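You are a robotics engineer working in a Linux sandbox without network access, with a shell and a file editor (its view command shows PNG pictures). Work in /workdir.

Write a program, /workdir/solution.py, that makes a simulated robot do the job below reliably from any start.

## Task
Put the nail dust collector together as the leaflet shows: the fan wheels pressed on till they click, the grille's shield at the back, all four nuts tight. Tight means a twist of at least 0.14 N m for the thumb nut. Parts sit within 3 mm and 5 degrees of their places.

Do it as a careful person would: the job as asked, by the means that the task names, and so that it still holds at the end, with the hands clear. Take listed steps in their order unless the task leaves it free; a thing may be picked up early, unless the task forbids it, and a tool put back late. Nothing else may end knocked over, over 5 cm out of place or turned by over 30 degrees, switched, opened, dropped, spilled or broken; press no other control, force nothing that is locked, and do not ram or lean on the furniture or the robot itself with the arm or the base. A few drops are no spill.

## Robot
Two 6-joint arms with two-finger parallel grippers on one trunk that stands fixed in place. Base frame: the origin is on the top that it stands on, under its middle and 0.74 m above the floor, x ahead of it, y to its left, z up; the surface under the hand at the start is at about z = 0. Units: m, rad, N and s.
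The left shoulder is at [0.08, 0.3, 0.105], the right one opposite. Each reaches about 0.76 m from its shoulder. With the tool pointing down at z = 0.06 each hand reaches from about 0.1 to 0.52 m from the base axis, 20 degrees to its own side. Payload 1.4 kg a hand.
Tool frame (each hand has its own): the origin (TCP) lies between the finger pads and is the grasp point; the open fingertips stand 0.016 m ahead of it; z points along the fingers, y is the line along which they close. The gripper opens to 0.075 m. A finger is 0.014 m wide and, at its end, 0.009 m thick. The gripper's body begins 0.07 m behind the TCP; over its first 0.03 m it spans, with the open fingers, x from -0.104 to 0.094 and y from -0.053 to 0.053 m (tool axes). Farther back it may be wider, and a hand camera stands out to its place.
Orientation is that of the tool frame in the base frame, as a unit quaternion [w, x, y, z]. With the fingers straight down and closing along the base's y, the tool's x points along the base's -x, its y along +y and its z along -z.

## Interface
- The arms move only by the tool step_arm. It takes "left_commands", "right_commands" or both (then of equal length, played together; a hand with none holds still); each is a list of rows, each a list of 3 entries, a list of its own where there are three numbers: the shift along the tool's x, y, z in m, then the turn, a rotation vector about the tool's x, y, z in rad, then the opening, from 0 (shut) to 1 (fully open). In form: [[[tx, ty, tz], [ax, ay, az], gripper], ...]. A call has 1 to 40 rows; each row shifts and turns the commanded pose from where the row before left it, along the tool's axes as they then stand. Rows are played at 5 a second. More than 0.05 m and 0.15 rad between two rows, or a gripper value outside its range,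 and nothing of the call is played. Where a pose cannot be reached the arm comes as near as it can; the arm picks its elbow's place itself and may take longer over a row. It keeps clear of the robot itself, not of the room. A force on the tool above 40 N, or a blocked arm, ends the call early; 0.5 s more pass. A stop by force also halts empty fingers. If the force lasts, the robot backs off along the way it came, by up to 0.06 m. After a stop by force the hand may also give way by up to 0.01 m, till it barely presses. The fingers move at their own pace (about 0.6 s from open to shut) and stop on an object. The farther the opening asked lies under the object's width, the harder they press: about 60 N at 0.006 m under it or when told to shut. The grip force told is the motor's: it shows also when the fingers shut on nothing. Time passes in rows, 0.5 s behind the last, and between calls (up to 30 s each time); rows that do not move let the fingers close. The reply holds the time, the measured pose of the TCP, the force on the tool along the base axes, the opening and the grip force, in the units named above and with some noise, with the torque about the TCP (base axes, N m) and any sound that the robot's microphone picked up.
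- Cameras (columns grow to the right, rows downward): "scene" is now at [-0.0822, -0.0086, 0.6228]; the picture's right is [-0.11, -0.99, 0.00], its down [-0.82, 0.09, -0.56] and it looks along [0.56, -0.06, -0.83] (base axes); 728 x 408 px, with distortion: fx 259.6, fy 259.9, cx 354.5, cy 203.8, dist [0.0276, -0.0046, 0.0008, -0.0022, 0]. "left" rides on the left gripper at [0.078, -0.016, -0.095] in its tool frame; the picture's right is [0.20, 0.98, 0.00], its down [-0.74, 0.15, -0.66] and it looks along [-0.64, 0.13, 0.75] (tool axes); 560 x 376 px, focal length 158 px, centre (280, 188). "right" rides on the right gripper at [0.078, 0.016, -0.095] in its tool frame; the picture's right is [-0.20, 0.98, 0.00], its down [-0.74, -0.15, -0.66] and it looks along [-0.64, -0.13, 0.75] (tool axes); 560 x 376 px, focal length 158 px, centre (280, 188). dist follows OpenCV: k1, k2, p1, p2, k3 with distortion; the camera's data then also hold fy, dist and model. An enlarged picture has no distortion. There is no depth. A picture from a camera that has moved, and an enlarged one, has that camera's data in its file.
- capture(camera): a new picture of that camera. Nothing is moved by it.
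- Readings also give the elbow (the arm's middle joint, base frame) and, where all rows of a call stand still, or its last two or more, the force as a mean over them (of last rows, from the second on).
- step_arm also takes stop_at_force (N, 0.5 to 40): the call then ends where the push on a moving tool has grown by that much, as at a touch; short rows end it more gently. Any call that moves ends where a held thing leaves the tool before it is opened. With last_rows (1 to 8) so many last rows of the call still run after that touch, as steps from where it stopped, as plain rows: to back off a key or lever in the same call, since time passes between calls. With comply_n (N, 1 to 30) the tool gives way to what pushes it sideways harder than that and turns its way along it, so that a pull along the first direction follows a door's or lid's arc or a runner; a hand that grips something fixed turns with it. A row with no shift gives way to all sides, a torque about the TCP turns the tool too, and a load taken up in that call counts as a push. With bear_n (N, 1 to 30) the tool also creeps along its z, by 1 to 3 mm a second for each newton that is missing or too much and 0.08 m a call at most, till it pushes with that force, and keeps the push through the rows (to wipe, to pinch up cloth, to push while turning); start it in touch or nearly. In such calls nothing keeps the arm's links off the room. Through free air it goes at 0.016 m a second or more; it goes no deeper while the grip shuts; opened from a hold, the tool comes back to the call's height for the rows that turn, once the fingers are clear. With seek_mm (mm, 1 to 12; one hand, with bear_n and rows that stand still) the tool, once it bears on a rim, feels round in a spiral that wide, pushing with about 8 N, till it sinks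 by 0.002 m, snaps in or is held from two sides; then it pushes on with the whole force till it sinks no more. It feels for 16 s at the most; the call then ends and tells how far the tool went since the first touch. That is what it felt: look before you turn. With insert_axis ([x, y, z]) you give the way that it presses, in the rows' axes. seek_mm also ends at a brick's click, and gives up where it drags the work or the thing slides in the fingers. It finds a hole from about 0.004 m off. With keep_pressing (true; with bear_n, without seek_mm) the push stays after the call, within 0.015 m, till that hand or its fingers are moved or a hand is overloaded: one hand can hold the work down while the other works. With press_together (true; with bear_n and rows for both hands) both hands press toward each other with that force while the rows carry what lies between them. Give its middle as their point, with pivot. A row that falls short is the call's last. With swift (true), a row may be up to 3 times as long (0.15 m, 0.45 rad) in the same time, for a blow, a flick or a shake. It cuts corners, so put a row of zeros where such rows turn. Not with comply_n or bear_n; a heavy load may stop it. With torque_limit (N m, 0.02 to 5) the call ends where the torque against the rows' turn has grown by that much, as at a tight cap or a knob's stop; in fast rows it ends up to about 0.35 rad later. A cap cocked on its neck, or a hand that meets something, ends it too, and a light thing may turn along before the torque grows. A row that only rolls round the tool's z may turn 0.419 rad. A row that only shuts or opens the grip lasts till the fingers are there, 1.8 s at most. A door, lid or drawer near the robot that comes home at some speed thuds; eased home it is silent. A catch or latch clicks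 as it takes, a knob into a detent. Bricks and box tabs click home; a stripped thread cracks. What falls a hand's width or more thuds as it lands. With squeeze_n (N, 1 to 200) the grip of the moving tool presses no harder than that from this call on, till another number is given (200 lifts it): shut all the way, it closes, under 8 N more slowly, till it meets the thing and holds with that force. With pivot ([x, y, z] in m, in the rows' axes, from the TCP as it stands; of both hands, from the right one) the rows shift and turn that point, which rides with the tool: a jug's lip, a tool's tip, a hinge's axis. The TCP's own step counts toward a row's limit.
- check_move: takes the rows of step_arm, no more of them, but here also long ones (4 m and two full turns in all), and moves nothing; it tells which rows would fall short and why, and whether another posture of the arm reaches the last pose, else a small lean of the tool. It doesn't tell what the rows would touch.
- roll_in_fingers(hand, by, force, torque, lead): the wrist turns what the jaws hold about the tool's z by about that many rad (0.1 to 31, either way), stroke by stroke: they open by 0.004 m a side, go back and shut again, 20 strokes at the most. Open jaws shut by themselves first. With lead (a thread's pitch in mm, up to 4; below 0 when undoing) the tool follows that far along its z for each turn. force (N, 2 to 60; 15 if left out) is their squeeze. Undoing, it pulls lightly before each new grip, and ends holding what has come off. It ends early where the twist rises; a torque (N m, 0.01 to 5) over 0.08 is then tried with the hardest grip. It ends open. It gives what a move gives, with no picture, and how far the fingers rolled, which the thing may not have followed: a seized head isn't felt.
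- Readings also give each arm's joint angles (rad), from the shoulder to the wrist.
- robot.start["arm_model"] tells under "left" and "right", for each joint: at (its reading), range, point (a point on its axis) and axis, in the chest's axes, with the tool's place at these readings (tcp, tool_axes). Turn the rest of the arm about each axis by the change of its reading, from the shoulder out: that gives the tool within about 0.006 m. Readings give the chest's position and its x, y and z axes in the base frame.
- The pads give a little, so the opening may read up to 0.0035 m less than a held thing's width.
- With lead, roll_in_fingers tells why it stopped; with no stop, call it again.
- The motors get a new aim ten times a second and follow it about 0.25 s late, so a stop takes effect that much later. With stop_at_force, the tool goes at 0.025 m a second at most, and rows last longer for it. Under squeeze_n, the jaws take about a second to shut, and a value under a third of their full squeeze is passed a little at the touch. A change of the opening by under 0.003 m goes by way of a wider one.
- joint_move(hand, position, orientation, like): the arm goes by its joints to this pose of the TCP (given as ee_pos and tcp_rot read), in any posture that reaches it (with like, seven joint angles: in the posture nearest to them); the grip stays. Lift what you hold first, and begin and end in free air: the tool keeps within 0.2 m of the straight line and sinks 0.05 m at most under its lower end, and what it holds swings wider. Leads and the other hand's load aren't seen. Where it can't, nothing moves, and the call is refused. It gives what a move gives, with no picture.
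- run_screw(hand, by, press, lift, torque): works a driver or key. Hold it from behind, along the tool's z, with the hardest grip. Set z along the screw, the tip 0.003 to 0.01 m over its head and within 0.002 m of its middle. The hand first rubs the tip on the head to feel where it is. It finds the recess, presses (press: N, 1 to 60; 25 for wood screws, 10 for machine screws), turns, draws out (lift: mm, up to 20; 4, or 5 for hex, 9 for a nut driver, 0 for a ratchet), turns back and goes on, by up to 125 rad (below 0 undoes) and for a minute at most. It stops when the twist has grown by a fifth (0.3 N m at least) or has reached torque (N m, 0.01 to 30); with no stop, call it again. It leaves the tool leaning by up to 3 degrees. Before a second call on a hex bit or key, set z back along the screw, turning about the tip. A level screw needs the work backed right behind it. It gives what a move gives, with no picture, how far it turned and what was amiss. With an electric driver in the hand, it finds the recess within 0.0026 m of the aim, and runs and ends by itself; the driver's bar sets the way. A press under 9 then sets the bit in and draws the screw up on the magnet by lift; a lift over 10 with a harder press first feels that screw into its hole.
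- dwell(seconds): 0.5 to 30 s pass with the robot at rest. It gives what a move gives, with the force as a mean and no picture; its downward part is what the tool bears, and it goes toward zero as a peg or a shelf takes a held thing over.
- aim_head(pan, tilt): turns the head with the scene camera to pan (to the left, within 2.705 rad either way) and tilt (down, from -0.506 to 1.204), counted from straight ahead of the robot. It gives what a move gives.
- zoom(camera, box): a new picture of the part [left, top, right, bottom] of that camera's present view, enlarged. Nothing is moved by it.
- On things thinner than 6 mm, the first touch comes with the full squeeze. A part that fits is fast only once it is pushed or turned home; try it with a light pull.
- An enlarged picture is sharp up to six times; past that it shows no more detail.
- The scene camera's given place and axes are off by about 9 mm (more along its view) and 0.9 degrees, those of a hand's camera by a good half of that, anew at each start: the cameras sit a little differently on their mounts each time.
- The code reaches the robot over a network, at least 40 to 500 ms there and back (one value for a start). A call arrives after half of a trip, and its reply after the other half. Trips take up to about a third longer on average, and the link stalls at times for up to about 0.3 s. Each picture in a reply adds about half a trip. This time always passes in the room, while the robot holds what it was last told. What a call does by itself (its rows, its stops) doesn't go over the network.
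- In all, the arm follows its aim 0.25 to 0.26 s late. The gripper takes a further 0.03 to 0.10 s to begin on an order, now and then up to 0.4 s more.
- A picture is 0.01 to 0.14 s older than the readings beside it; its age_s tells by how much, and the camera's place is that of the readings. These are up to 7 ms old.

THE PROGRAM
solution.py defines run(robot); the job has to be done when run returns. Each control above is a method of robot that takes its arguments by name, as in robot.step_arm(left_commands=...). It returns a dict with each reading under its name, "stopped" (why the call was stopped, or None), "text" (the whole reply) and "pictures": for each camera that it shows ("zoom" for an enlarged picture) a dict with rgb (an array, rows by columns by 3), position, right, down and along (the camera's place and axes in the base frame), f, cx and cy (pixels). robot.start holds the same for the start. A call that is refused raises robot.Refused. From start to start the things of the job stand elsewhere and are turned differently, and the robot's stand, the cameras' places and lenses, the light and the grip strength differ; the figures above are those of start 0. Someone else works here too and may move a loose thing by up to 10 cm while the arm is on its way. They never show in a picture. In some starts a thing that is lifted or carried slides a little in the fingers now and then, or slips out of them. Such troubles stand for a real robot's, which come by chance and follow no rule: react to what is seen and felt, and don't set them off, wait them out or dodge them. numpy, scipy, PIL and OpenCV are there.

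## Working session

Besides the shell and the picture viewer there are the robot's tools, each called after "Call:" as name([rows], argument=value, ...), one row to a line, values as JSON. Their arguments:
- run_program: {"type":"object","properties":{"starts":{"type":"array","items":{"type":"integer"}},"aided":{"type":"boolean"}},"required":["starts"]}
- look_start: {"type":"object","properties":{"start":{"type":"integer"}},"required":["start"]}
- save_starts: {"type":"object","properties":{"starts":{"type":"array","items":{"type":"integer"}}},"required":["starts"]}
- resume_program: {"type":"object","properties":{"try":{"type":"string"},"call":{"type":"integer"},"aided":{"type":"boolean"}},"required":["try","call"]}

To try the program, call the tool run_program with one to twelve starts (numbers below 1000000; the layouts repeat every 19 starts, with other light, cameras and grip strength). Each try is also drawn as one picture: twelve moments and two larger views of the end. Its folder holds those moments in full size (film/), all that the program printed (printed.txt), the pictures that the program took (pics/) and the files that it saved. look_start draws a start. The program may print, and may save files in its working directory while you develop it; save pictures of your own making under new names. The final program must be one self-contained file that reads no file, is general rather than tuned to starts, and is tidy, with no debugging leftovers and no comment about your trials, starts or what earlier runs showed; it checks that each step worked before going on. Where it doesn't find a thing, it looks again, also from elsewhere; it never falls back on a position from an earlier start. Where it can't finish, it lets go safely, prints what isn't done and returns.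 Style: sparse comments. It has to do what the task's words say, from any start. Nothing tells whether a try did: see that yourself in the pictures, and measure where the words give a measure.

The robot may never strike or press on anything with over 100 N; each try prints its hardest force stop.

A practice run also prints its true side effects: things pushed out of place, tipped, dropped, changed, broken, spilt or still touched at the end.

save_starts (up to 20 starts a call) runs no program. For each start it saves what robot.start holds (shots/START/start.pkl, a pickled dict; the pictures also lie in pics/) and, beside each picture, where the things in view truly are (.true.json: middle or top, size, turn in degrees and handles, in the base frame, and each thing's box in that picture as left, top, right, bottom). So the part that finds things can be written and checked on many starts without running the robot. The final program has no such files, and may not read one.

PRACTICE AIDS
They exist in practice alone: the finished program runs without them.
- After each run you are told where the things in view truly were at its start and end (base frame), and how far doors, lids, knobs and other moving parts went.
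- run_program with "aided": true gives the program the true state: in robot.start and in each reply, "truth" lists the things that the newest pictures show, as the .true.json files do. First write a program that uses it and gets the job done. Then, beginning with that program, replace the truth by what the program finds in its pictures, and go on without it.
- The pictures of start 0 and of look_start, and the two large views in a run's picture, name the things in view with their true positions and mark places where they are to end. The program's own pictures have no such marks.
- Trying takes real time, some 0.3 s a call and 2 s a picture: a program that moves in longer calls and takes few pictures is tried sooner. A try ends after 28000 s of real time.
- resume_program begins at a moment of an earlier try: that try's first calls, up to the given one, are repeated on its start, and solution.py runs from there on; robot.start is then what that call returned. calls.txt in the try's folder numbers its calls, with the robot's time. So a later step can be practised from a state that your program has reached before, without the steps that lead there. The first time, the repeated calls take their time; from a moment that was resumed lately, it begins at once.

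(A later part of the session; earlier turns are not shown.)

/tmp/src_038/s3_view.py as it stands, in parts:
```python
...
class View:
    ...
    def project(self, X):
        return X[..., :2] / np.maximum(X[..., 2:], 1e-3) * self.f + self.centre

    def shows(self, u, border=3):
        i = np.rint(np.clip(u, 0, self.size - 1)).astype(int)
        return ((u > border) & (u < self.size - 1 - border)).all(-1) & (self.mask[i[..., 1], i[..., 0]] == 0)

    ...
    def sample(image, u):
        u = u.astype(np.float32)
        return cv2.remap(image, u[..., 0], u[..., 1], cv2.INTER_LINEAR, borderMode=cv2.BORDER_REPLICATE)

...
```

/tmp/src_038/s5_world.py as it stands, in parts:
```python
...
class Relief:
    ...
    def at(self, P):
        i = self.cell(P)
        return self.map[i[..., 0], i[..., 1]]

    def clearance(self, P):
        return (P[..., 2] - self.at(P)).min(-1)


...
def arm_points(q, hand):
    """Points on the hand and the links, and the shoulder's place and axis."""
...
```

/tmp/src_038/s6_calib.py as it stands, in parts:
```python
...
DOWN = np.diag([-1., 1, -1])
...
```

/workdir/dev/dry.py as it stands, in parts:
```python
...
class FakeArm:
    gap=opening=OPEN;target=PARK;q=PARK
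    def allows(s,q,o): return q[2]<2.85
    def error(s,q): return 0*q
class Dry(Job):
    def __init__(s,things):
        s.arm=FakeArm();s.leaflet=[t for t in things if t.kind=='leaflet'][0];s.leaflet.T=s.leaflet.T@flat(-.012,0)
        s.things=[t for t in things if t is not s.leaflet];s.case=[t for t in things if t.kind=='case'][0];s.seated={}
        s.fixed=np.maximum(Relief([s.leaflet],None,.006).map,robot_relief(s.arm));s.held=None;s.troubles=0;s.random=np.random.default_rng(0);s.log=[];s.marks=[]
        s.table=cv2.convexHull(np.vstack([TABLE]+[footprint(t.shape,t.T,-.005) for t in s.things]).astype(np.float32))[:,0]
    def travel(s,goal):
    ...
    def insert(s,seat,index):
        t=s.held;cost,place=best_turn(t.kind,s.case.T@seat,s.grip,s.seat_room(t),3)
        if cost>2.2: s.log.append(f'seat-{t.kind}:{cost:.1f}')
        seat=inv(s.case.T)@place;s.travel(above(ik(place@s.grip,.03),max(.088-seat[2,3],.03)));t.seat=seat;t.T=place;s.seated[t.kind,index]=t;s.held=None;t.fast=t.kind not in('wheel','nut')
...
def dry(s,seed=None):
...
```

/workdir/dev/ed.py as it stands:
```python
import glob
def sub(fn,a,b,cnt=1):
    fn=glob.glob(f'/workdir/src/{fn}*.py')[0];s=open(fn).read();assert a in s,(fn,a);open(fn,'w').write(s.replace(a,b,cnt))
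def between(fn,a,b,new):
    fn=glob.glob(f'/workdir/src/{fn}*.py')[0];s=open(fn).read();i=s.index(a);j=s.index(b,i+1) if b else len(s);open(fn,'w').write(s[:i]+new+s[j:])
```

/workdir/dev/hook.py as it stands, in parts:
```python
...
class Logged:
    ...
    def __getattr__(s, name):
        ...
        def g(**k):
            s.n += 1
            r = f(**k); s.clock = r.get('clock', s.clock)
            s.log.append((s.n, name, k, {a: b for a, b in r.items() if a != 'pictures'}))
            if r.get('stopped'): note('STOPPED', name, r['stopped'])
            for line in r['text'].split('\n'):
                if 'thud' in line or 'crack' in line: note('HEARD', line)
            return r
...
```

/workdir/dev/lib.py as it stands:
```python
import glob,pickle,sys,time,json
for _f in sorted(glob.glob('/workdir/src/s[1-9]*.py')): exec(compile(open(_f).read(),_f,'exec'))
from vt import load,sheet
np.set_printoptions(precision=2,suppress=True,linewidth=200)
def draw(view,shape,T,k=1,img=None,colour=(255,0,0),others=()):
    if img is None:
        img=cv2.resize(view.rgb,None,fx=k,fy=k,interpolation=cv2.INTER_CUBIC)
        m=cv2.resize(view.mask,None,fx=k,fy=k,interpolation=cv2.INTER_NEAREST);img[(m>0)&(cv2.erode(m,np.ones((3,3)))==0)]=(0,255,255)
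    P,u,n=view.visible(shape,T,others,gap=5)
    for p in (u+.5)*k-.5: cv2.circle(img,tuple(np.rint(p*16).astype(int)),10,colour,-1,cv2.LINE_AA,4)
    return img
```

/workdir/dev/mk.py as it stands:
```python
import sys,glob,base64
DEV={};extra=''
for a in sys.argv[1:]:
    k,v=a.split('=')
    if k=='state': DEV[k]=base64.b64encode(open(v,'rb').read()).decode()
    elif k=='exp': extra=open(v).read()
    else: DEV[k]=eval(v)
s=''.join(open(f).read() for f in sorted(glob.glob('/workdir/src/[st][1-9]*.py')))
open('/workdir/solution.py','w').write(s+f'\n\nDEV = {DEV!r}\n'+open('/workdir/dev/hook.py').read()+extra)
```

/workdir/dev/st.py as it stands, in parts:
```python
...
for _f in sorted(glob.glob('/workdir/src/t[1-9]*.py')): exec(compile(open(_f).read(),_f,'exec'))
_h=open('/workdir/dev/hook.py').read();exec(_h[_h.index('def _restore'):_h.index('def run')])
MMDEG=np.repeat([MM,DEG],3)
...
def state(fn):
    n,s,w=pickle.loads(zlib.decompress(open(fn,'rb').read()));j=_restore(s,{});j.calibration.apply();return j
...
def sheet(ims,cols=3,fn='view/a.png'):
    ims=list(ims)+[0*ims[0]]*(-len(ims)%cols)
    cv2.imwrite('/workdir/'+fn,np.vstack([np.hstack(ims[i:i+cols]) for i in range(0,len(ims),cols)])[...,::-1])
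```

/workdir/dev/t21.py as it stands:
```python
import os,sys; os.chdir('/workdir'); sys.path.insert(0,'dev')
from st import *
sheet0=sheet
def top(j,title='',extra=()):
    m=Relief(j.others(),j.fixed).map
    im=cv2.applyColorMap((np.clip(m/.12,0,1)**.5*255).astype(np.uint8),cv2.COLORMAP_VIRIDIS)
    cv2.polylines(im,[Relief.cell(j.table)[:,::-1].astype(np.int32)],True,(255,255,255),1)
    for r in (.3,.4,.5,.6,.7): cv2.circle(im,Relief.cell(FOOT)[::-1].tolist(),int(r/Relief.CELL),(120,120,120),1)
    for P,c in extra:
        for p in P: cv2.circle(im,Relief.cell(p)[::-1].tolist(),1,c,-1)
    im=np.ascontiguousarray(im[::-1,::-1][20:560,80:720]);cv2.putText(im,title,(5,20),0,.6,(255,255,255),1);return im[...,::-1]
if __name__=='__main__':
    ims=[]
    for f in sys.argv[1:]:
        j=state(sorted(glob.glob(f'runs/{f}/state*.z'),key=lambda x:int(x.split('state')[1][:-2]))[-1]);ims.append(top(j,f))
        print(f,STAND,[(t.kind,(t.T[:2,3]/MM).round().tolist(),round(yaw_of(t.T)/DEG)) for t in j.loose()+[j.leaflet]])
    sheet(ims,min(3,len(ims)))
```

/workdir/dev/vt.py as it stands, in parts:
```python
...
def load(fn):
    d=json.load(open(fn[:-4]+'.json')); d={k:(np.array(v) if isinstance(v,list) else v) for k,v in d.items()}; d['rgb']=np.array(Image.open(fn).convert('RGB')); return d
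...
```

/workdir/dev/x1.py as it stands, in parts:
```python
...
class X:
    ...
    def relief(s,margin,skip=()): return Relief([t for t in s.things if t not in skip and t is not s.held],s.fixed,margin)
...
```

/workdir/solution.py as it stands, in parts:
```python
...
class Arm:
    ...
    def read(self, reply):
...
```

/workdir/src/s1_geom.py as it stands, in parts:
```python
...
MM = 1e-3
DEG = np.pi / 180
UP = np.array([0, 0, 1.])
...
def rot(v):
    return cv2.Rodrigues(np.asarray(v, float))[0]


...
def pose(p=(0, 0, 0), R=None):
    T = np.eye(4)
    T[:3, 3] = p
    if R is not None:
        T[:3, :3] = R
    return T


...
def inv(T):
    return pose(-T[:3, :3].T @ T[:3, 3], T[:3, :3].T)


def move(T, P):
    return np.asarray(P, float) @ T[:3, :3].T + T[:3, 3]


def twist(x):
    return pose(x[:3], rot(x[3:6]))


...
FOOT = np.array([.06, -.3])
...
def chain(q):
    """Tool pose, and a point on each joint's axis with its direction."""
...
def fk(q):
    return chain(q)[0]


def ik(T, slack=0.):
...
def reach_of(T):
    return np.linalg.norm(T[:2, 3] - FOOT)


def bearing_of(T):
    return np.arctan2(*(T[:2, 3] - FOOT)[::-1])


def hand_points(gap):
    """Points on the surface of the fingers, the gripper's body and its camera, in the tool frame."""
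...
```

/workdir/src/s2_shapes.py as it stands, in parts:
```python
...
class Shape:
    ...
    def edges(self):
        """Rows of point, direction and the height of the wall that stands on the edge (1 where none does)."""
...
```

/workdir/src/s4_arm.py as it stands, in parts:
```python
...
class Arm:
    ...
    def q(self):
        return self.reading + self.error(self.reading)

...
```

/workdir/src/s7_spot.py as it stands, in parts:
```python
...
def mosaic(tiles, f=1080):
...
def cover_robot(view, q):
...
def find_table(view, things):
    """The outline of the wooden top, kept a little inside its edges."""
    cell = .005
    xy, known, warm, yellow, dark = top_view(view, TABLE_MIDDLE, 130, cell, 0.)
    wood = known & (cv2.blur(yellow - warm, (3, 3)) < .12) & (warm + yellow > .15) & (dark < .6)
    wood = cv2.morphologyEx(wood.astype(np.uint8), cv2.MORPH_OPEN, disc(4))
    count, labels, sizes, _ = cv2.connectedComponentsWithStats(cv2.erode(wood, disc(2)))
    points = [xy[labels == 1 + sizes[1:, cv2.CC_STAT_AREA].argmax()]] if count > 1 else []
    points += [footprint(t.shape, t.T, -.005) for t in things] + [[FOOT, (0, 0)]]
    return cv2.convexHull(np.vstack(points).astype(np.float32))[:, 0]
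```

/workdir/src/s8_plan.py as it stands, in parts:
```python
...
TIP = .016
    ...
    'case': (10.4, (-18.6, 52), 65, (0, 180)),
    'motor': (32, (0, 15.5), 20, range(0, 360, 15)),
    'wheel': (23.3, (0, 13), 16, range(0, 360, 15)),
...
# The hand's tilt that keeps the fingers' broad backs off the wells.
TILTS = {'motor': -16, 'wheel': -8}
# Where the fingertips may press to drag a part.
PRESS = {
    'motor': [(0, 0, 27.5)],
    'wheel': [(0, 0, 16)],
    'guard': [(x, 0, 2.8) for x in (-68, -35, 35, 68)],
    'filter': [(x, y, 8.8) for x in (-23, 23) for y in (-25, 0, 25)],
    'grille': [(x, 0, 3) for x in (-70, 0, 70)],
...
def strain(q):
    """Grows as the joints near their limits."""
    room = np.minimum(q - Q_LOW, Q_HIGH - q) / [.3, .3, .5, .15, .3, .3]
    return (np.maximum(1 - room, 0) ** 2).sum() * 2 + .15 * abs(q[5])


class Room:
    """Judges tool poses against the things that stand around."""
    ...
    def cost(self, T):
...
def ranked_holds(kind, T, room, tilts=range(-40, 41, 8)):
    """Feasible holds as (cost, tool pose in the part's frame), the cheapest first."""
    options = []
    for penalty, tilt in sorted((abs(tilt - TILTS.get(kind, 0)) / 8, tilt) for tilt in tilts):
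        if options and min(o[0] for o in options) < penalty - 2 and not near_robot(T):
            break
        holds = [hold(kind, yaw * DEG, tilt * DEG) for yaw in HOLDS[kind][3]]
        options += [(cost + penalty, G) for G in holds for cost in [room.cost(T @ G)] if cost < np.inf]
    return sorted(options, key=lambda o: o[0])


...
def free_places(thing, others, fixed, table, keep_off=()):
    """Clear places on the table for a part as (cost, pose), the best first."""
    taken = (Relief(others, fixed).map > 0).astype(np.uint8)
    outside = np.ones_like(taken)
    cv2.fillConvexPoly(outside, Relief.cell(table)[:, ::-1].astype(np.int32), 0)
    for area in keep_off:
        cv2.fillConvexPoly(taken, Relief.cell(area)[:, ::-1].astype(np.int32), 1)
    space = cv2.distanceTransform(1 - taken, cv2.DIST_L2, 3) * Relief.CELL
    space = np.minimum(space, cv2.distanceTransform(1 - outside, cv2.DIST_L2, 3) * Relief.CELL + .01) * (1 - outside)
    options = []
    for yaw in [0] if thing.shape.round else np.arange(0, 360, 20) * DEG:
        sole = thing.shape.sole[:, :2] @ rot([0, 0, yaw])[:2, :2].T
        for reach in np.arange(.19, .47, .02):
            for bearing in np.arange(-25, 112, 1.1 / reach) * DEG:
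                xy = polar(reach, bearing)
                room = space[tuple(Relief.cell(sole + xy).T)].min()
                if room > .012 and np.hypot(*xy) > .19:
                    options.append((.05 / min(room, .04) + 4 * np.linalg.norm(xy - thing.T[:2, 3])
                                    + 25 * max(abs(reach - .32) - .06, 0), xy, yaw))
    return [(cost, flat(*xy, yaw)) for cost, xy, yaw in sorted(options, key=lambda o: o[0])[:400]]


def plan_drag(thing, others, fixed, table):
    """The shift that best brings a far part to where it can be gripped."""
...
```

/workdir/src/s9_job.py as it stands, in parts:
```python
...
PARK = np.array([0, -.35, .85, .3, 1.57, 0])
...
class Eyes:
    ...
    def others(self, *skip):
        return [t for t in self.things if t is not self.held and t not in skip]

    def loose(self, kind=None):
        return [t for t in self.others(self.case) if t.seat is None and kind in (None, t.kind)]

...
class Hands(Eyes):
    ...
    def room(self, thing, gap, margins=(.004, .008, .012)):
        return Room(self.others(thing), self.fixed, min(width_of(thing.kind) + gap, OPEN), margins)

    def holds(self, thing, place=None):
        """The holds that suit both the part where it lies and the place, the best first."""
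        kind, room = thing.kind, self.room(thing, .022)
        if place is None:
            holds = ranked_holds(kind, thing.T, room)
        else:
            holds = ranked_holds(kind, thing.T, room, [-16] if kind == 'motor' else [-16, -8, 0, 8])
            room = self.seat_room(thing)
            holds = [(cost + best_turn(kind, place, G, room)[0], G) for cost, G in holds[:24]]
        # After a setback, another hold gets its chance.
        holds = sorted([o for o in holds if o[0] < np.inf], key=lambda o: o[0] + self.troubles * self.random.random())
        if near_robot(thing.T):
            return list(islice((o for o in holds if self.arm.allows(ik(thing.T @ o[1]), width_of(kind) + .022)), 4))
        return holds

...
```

```bash
cd /workdir; cat > /tmp/p.py <<'E'
import sys; sys.path.insert(0,'/workdir/dev')
from ed import *
sub('s8',"'motor': (32, (0, 15.5), 20","'motor': (32, (0, 17), 20")
sub('s8',"'motor': -16,","'motor': -18,")
sub('s9',"[-16] if kind == 'motor'","[-18] if kind == 'motor'")
E
python3 /tmp/p.py; cat > /tmp/x.py <<'E'
import os,sys; os.chdir('/workdir'); sys.path.insert(0,'dev')
from dry import *
o=[]
for r in glob.glob('runs/038*'):
    for n,name,k,rep in pickle.load(open(r+'/log.pkl','rb'))[0]:
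        if 'right_joint angles' in rep and name!='check_move': q=np.delete(rep['right_joint angles'],2)
        if name=='check_move':
            T=fk(q)
            for t,a,g in k['right_commands']: T=T@twist(np.r_[t,a])
            p=ik(T,.2)
            if p is None or np.hypot(*T[:2,3])<.17: continue
            P=move(T,hand_points(.04));_,J,_=chain(p)
            s=np.clip((P-J[1])@(J[2]-J[1])/.264**2,0,1);d=np.linalg.norm(P-J[1]-s[:,None]*(J[2]-J[1]),axis=1).min()
            b=np.linalg.norm(P-np.c_[np.tile(FOOT,(len(P),1)),np.minimum(P[:,2],.1)],axis=1).min()
            o.append((round(min(b,d)*1000),round(d*1000),round(b*1000),round(p[2],2),'short' if 'would fall short' in rep['text'] else 'ok'))
o=sorted(set(o));print(len(o));print([tuple(map(str,x)) for x in o[::3]])
E
python3 /tmp/x.py | tr -d "'" | cut -c1-3000
```

```text
177
[(1, 8, 1, 2.79, short), (2, 2, 9, 2.65, short), (3, 3, 11, 2.77, short), (4, 4, 7, 2.77, short), (4, 8, 4, 2.78, short), (5, 5, 44, 2.48, short), (7, 7, 7, 2.65, short), (7, 7, 15, 2.69, short), (8, 10, 8, 2.7, short), (9, 9, 17, 2.66, short), (10, 10, 17, 2.73, short), (10, 10, 22, 2.62, short), (10, 13, 10, 2.72, short), (12, 12, 15, 2.76, short), (12, 14, 12, 2.79, short), (13, 16, 13, 2.7, short), (14, 14, 21, 2.71, short), (15, 15, 19, 2.65, short), (16, 16, 19, 2.74, short), (17, 17, 22, 2.7, short), (17, 17, 40, 2.49, short), (18, 18, 21, 2.65, short), (18, 18, 34, 2.62, short), (19, 19, 30, 2.64, short), (21, 21, 32, 2.67, short), (21, 21, 55, 2.43, short), (28, 28, 43, 2.63, short), (29, 29, 54, 2.47, short), (30, 30, 77, 2.3, ok), (31, 31, 90, 2.27, ok), (34, 34, 89, 2.28, ok), (38, 38, 55, 2.45, ok), (40, 40, 61, 2.39, ok), (42, 42, 53, 2.49, ok), (44, 44, 62, 2.4, short), (50, 50, 65, 2.43, ok), (51, 51, 75, 2.31, ok),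 (54, 54, 79, 2.29, ok), (56, 56, 71, 2.42, ok), (61, 61, 74, 2.46, ok), (63, 63, 76, 2.49, ok), (65, 65, 77, 2.48, ok), (66, 66, 84, 2.52, ok), (68, 68, 87, 2.49, ok), (69, 69, 81, 2.48, ok), (72, 72, 84, 2.46, ok), (75, 75, 94, 2.5, ok), (77, 77, 91, 2.52, ok), (82, 82, 100, 2.48, ok), (86, 86, 106, 2.39, ok), (88, 88, 105, 2.47, ok), (90, 90, 109, 2.46, ok), (92, 92, 105, 2.45, ok), (94, 94, 111, 2.43, ok), (118, 118, 137, 2.35, ok), (172, 172, 217, 1.8, ok), (186, 186, 252, 1.61, ok), (201, 201, 264, 1.62, ok), (227, 227, 260, 1.98, ok)]
```

```bash
cd /workdir; cat > /tmp/p.py <<'E'
import sys; sys.path.insert(0,'/workdir/dev')
from ed import *
between('s8',"        P = arm_points(q, self.hand)[0]\n","\n\ndef near_robot",'''        P, shoulder, axis = arm_points(q, self.hand)
        hand, upper_arm = P[:len(self.hand)] - shoulder, rot(axis * q[1])[:, 2]
        folded = np.linalg.norm(hand - np.outer(np.clip(hand @ upper_arm, 0, .264), upper_arm), axis=1).min()
        P[:, 2] -= .08 * np.maximum(np.linalg.norm(P - T[:3, 3], axis=1) - .04, 0)
        if folded < .03 or self.tight.clearance(P) < 0:
            return np.inf
        crowded = np.mean([relief.clearance(P) < 0 for relief in self.wider]) + 70 * max(.06 - folded, 0)
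        return strain(q) + 1.5 * crowded + 2 * (self.tight.clearance(move(T, self.sightline)) < 0)
''')
E
python3 /tmp/p.py; sed -i 's/return q\[2\]<2.85/return True/' dev/dry.py; cat > dev/dry.sh <<'E'
export OMP_NUM_THREADS=1 OPENBLAS_NUM_THREADS=1; cd /workdir
a=(); b=(); i=0; for x in "$@"; do if (( i++ % 2 )); then b+=($x); else a+=($x); fi; done
(python3 dev/dry.py ${a[@]} > /tmp/d1 2>&1 &  python3 dev/dry.py ${b[@]} > /tmp/d2 2>&1; wait); cat /tmp/d1 /tmp/d2 | sed 's/ None //'
E
bash dev/dry.sh $(seq 0 18)
```

```text
0 stow-whe stow-nut stow-nut stow-nut drag-gua(12 q1=-0.42 t20) drag-fil(4 q1=-0.33 t5) drag-fil(20 q1=-0.41 t35) drag-res(20 q1=-0.16 t40) 53s
2 stow-mot stow-nut guard@2.8 drag-fil(16 q1=-0.27 t30) drag-res(22 q1=-0.27 t45) 35s
4 stow-whe stow-nut stow-nut drag-fil(20 q1=-0.32 t30) drag-res(22 q1=-0.21 t45) 59s
6 FAIL there is no room for the wheel 2s
8 stow-whe stow-nut stow-nut stow-gri drag-gua(10 q1=-0.43 t25) drag-fil(12 q1=-0.18 t20) drag-fil(26 q1=-0.29 t40) drag-res(24 q1=-0.27 t50) 51s
10 stow-mot stow-nut stow-nut stow-nut drag-fil(14 q1=-0.22 t20) stow-fil FAIL no press 30s
12 stow-mot stow-nut drag-gua(6 q1=-0.41 t55) stow-gua drag-fil(18 q1=-0.28 t35) turns:15 drag-res(20 q1=-0.24 t40) 48s
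14 stow-mot stow-nut stow-nut stow-nut stow-mot seat-motor:3.3 drag-gua(6 q1=-0.41 t10) drag-fil(2 q1=-0.12 t5) drag-fil(20 q1=-0.21 t30) drag-res(18 q1=-0.18 t35) 48s
16 stow-mot stow-nut stow-gri drag-gua(30 q1=-0.45 t50) drag-fil(14 q1=-0.26 t25) drag-fil(32 q1=-0.36 t65) stow-nut turns:16 drag-res(24 q1=-0.23 t50) 52s
18 stow-mot FAIL there is no room for the motor 3s
1 stow-mot stow-nut stow-nut motor@4.2 stow-mot drag-gua(2 q1=-0.41 t5) drag-fil(22 q1=-0.28 t30) nut@3.8 drag-res(18 q1=-0.16 t35) 51s
3 stow-whe stow-mot stow-nut drag-fil(8 q1=-0.42 t15) stow-fil drag-gua(14 q1=-0.52 t45) FAIL there is no room for the guard 27s
5 stow-whe stow-mot stow-nut stow-nut stow-gri drag-gua(16 q1=-0.45 t40) stow-fil drag-fil(26 q1=-0.35 t50) turns:16 drag-res(24 q1=-0.10 t50) 53s
7 FAIL there is no room for the wheel 1s
9 FAIL there is no room for the wheel 2s
11 stow-mot stow-nut stow-nut seat-motor:3.2 drag-gua(12 q1=-0.40 t40) drag-fil(30 q1=-0.27 t55) absent-filter drag-res(28 q1=-0.27 t60) 41s
13 stow-nut stow-gri drag-gua(12 q1=-0.43 t35) drag-fil(18 q1=-0.30 t30) drag-fil(28 q1=-0.29 t55) turns:13 drag-res(28 q1=-0.26 t60) 53s
15 stow-whe stow-nut stow-gri drag-gua(20 q1=-0.48 t45) drag-fil(20 q1=-0.34 t35) drag-fil(26 q1=-0.48 t60) turns:16 drag-res(30 q1=-0.12 t65) 42s
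17 stow-nut stow-nut motor@2.8 stow-gri drag-gua(18 q1=-0.46 t40) drag-fil(12 q1=-0.22 t20) drag-fil(26 q1=-0.40 t50) drag-res(24 q1=-0.29 t45) 78s
```

```bash
cd /workdir; cat > /tmp/x.py <<'E'
import os,sys; os.chdir('/workdir'); sys.path.insert(0,'dev')
from dry import *
import dry as D
ims=[]
old=Dry.stow
def stow(s,t,keep=()):
    try: old(s,t,keep)
    except Trouble:
        P=free_places(t,s.others(t),s.fixed,s.table,keep);H=s.holds(t);print(t.kind,t.T[:2,3],len(P),[round(float(c),1) for c,_ in H[:6]],[round(float(G[2,0]),2) for c,G in H[:6]],[(round(reach_of(T),2),round(bearing_of(T)/DEG)) for c,T in P[:150:30]])
        ims.append(top(s,'',[(np.array([T[:3,3] for c,T in P]).reshape(-1,3),(0,0,255))]+[(np.vstack([np.linspace(a,b,30) for a,b in zip(k,np.roll(k,1,0))]),(255,0,255)) for k in keep]));raise
Dry.stow=stow
for s in (6,7,18,3): j=dry(s)
sheet(ims,2)
E
python3 /tmp/x.py
```

```text
wheel [ 0.13 -0.12] 0 [0.0, 0.0, 0.0, 0.1] [-0.14, -0.14, -0.14, -0.14] []
6 None  FAIL there is no room for the wheel 2s
wheel [ 0.23 -0.04] 0 [0.0, 0.0, 0.0, 0.1, 0.1, 0.1] [-0.14, -0.14, -0.14, -0.14, -0.14, -0.14] []
7 None  FAIL there is no room for the wheel 2s
motor [ 0.34 -0.08] 0 [0.3, 0.3, 0.3, 0.3, 0.3, 0.4] [-0.28, -0.28, -0.28, -0.28, -0.28, -0.28] []
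18 None  stow-mot FAIL there is no room for the motor 3s
guard [ 0.54 -0.56] 2 [3.8, 4.0, 4.8, 5.3, 5.4] [0.28, 0.41, 0.53, -0.53, -0.64] [(np.float64(0.19), 4)]
3 None  stow-whe stow-mot stow-nut drag-fil(8 q1=-0.42 t15) stow-fil drag-gua(14 q1=-0.52 t45) FAIL there is no room for the guard 31s
```

View /workdir/view/a.png

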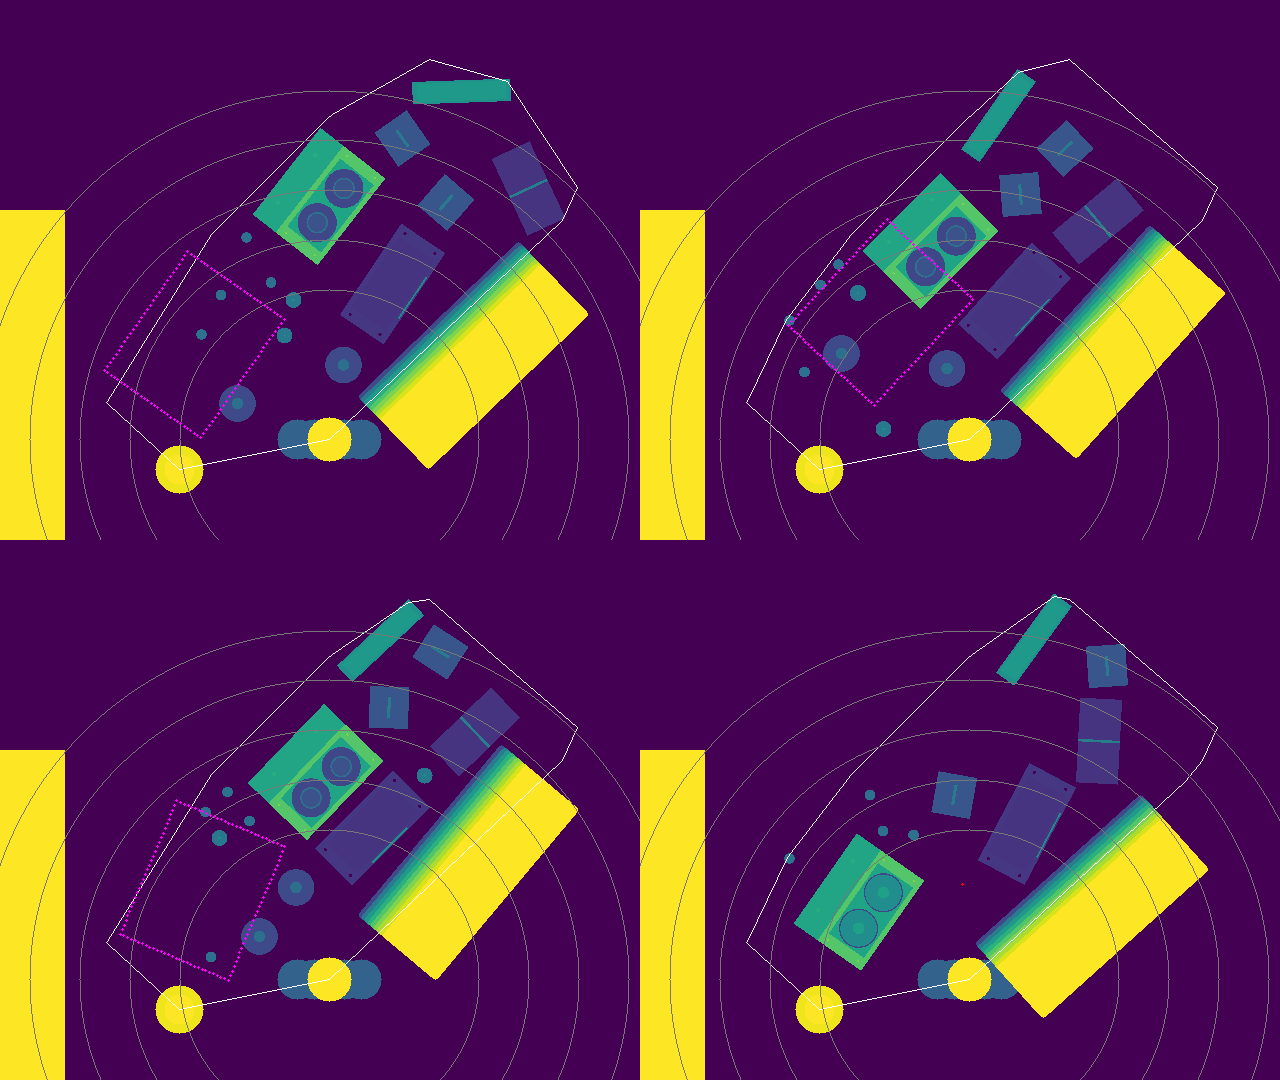

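```bash
cd /workdir; cat > /tmp/x.py <<'E'
import os,sys; os.chdir('/workdir'); sys.path.insert(0,'dev')
from st import *
ims=[]
for s in (10,6,7,3,1,16):
    r=f'runs/038_start{s}';j=state(sorted(glob.glob(r+'/state*.z'),key=lambda x:int(x.split('state')[1][:-2]))[0])
    fs=sorted(glob.glob(r+'/pics/*zoom*.png'),key=lambda x:int(x.split('/')[-1].split('_')[0]))[:6]
    v=mosaic([load(f) for f in fs]);v.T=j.eye;cover_robot(v,PARK)
    w=View(load(sorted(glob.glob(r+'/pics/*scene.png'))[1]));w.T=j.eye
    gx,gy=np.mgrid[.95:-.25:-.0022,.5:-.9:-.0022];X=move(inv(j.eye),np.dstack([gx,gy,0*gx]));u=v.project(X)
    im=np.where(v.shows(u,0)[...,None],v.sample(v.rgb,u),(w.sample(w.rgb,w.project(X))*.7*(w.shows(w.project(X),0)&(X[...,2]>0))[...,None]).astype(np.uint8));im=np.clip(im*1.4,0,255).astype(np.uint8)
    px=lambda P:np.c_[(.5-P[:,1])/.0022,(.95-P[:,0])/.0022].astype(np.int32)
    cv2.polylines(im,[px(j.table)],True,(255,0,0),1)
    for k in (.2,.3,.4,.5): cv2.circle(im,px(FOOT[None])[0].tolist(),int(k/.0022),(0,255,255),1)
    ims.append(im)
sheet(ims,3)
E
python3 /tmp/x.py
```

```text
(no output)
```

View /workdir/view/a.png

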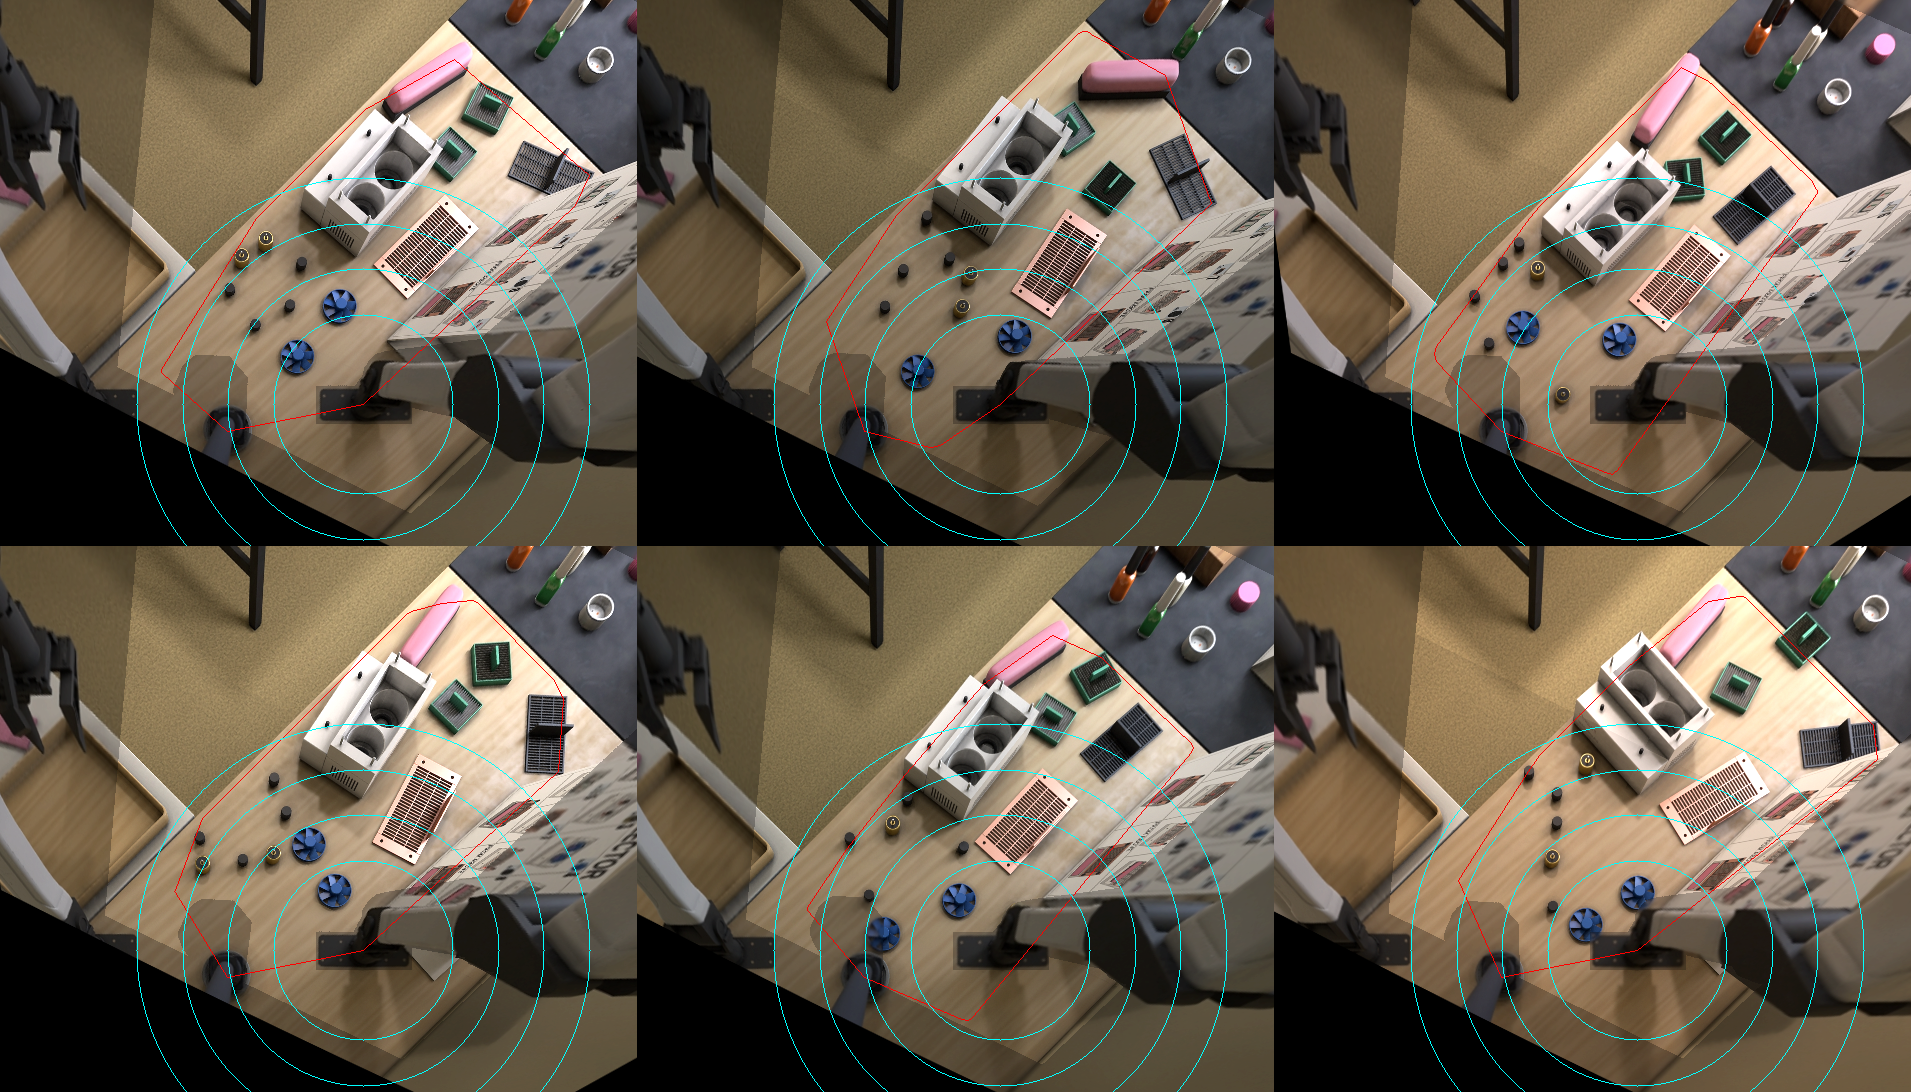

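```bash
cd /workdir; cat > /tmp/p.py <<'E'
import sys; sys.path.insert(0,'/workdir/dev')
from ed import *
sub('s7','''"""The outline of the wooden top, kept a little inside its edges."""''','''"""The outline of the wooden top, kept a little inside its edges; the robot stands on it too."""''')
sub('s7',"+ [[FOOT, (0, 0)]]","+ [[FOOT, FOOT * [1, -1], (-.05, -.15)]]")
sub('s8',"np.arange(.19, .47, .02)","np.arange(.17, .52, .02)")
sub('s8',"np.arange(-25, 112, 1.1 / reach)","np.arange(-25, 115, 1.1 / reach)")
sub('s8',"if room > .012 and np.hypot(*xy) > .19:","if room > .012 and np.hypot(*xy) > .13:")
sub('s8',"+ 25 * max(abs(reach - .32) - .06, 0), xy, yaw))","+ 25 * max(abs(reach - .32) - .06, 0) + 2 * (np.hypot(*xy) < .19), xy, yaw))")
sub('s8',"    for penalty, tilt in sorted((abs(tilt - TILTS.get(kind, 0)) / 8, tilt) for tilt in tilts):","    for penalty, tilt in sorted((abs(tilt - TILTS.get(kind, 0)) / 8 + 2 * (abs(tilt + 4) > 15), tilt) for tilt in tilts):")
E
python3 /tmp/p.py; sed -i 's/np.vstack(\[TABLE\]+/np.vstack([TABLE,[FOOT * [1, -1], (-.05, -.15)]]+/' dev/dry.py; cat > /tmp/x.py <<'E'
import os,sys; os.chdir('/workdir'); sys.path.insert(0,'dev')
from dry import *
j=dry(10);g=j.loose('guard')[0]
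c,step=plan_drag(g,j.others(g),j.fixed,j.table);room=Room(j.others(g),j.fixed,0);print(c,step);best=[]
for point, side, tilt, roll in product(np.array(PRESS['guard']) * MM, np.array([0, 20, -20, -40, -60]) * DEG, np.arange(0, 70, 5) * DEG, (1.5, -1.5, 0)):
    touch = move(g.T, point)
    R = rot([0, 0, bearing_of(g.T) + side]) @ rot([0, -tilt, 0]) @ DOWN @ rot([0, 0, roll])
    T = pose(touch + (.001 + .009 * np.sin(tilt)) * UP - R[:, 2] * TIP, R);q=ik(T)
    if q is None: continue
    P=arm_points(q,room.hand)[0];c=P[:,2]-.08 * np.maximum(np.linalg.norm(P - T[:3, 3], axis=1) - .04, 0)-room.tight.at(P)
    best.append((round(c.min()*1000),int(c.argmin()),point[0],round(side/DEG),round(tilt/DEG),roll,q.round(2).tolist(),[round(float(room.cost(pose(step*k)@T)),1) for k in (.25,.5,1)]))
for b in sorted(best)[::-1][:8]: print(*b)
print(len(room.hand))
E
python3 /tmp/x.py
```

```text
10 None  stow-mot stow-nut stow-nut stow-nut FAIL no press 21s
15.052469537616021 [-0.01  0.04 -0.  ]
-1 214 0.068 -20 60 -1.5 [-0.37, 0.97, 1.27, -0.04, 2.13, -1.13] [inf, inf, inf]
-2 276 0.068 -20 55 -1.5 [-0.38, 0.99, 1.16, 0.15, 2.09, -1.09] [0.9, 1.7, inf]
-6 276 0.068 -20 50 -1.5 [-0.39, 1.03, 1.02, 0.33, 2.04, -1.06] [inf, 0.9, 0.2]
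-9 214 0.068 -40 65 -1.5 [-0.31, 1.27, 0.7, 0.37, 2.48, -0.85] [inf, inf, inf]
-10 225 0.068 -20 65 -1.5 [-0.36, 0.97, 1.35, -0.22, 2.17, -1.18] [inf, inf, inf]
-13 276 0.068 -20 45 -1.5 [-0.4, 1.09, 0.84, 0.54, 2.0, -1.03] [inf, inf, 0.1]
-15 276 0.035 -40 65 -1.5 [-0.37, 1.23, 0.79, 0.27, 2.44, -0.91] [inf, inf, inf]
-16 276 0.068 -40 60 -1.5 [-0.33, 1.36, 0.45, 0.62, 2.42, -0.78] [inf, inf, inf]
276
```

```bash
cd /workdir; cat > /tmp/p.py <<'E'
import sys; sys.path.insert(0,'/workdir/dev')
from ed import *
sub('s8',"np.maximum(np.linalg.norm(P - T[:3, 3], axis=1) - .04, 0)","np.clip(np.linalg.norm(P - T[:3, 3], axis=1) - .04, 0, .12)")
E
python3 /tmp/p.py; bash dev/dry.sh $(seq 0 18)
```

```text
0 stow-whe stow-nut stow-nut stow-nut drag-gua(8 q1=-0.42 t20) drag-fil(4 q1=-0.33 t5) drag-fil(22 q1=-0.24 t35) drag-res(20 q1=-0.16 t40) 61s
2 stow-mot stow-nut drag-fil(16 q1=-0.27 t30) drag-res(22 q1=-0.27 t45) 33s
4 stow-whe stow-nut stow-nut drag-fil(20 q1=-0.32 t30) drag-res(22 q1=-0.21 t45) 50s
6 stow-nut stow-nut stow-mot stow-fil drag-gua(16 q1=-0.45 t50) drag-fil(22 q1=-0.12 t30) drag-res(28 q1=-0.29 t65) 47s
8 stow-whe stow-nut stow-nut stow-gri drag-gua(10 q1=-0.43 t25) drag-fil(12 q1=-0.18 t20) drag-fil(26 q1=-0.29 t40) drag-res(24 q1=-0.27 t50) 47s
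10 stow-mot stow-nut stow-nut stow-nut drag-gua(4 q1=-0.39 t50) drag-gua(2 q1=-0.35 t55) drag-fil(14 q1=-0.22 t20) stow-fil drag-gua(16 q1=-0.38 t45) stow-gri drag-gua(16 q1=-0.20 t30) drag-fil(22 q1=-0.31 t45) turns:16 drag-res(26 q1=-0.26 t55) 93s
12 stow-mot drag-gua(6 q1=-0.41 t55) stow-gua drag-fil(18 q1=-0.28 t35) drag-res(20 q1=-0.24 t40) 43s
14 stow-mot stow-nut stow-nut stow-nut stow-mot seat-motor:3.3 drag-gua(6 q1=-0.41 t10) drag-fil(2 q1=-0.12 t5) drag-fil(20 q1=-0.21 t30) drag-res(18 q1=-0.18 t35) 46s
16 stow-mot stow-nut stow-gri drag-gua(30 q1=-0.45 t50) drag-fil(14 q1=-0.26 t25) drag-fil(32 q1=-0.36 t65) stow-nut turns:16 drag-res(24 q1=-0.23 t50) 47s
18 stow-mot stow-mot stow-nut drag-gua(8 q1=-0.39 t20) drag-fil(14 q1=-0.09 t15) drag-fil(20 q1=-0.24 t45) stow-nut turns:16 drag-res(24 q1=-0.23 t50) 48s
1 stow-mot stow-nut stow-nut motor@4.2 stow-mot drag-gua(4 q1=-0.41 t5) drag-fil(20 q1=-0.25 t25) nut@3.8 drag-res(18 q1=-0.16 t35) 46s
3 stow-whe stow-mot stow-nut drag-fil(14 q1=-0.25 t15) stow-fil stow-gri drag-gua(26 q1=-0.52 t45) drag-fil(24 q1=-0.30 t45) turns:15 drag-res(24 q1=-0.27 t50) 64s
5 stow-whe stow-mot stow-nut stow-nut stow-gri drag-gua(16 q1=-0.45 t40) drag-fil(12 q1=-0.31 t15) drag-fil(26 q1=-0.35 t50) turns:16 drag-res(24 q1=-0.10 t50) 48s
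7 stow-whe stow-mot drag-fil(18 q1=-0.27 t30) drag-res(20 q1=-0.17 t40) 33s
9 stow-mot stow-nut stow-nut seat-motor:3.3 stow-fil drag-gua(12 q1=-0.41 t15) drag-res(20 q1=-0.21 t40) 47s
11 stow-mot stow-nut stow-nut seat-motor:3.2 drag-gua(12 q1=-0.40 t40) drag-fil(30 q1=-0.27 t55) absent-filter drag-res(28 q1=-0.27 t60) 38s
13 stow-nut stow-nut stow-gri drag-gua(12 q1=-0.43 t35) drag-fil(18 q1=-0.30 t30) drag-fil(28 q1=-0.44 t55) drag-res(28 q1=-0.26 t60) 45s
15 stow-whe stow-nut stow-gri drag-gua(20 q1=-0.48 t45) drag-fil(20 q1=-0.34 t35) drag-fil(26 q1=-0.48 t60) turns:16 drag-res(30 q1=-0.12 t65) 42s
17 stow-nut stow-nut motor@2.8 stow-gri drag-gua(18 q1=-0.46 t40) drag-fil(10 q1=-0.40 t20) drag-fil(26 q1=-0.40 t50) drag-res(24 q1=-0.29 t45) 67s
```

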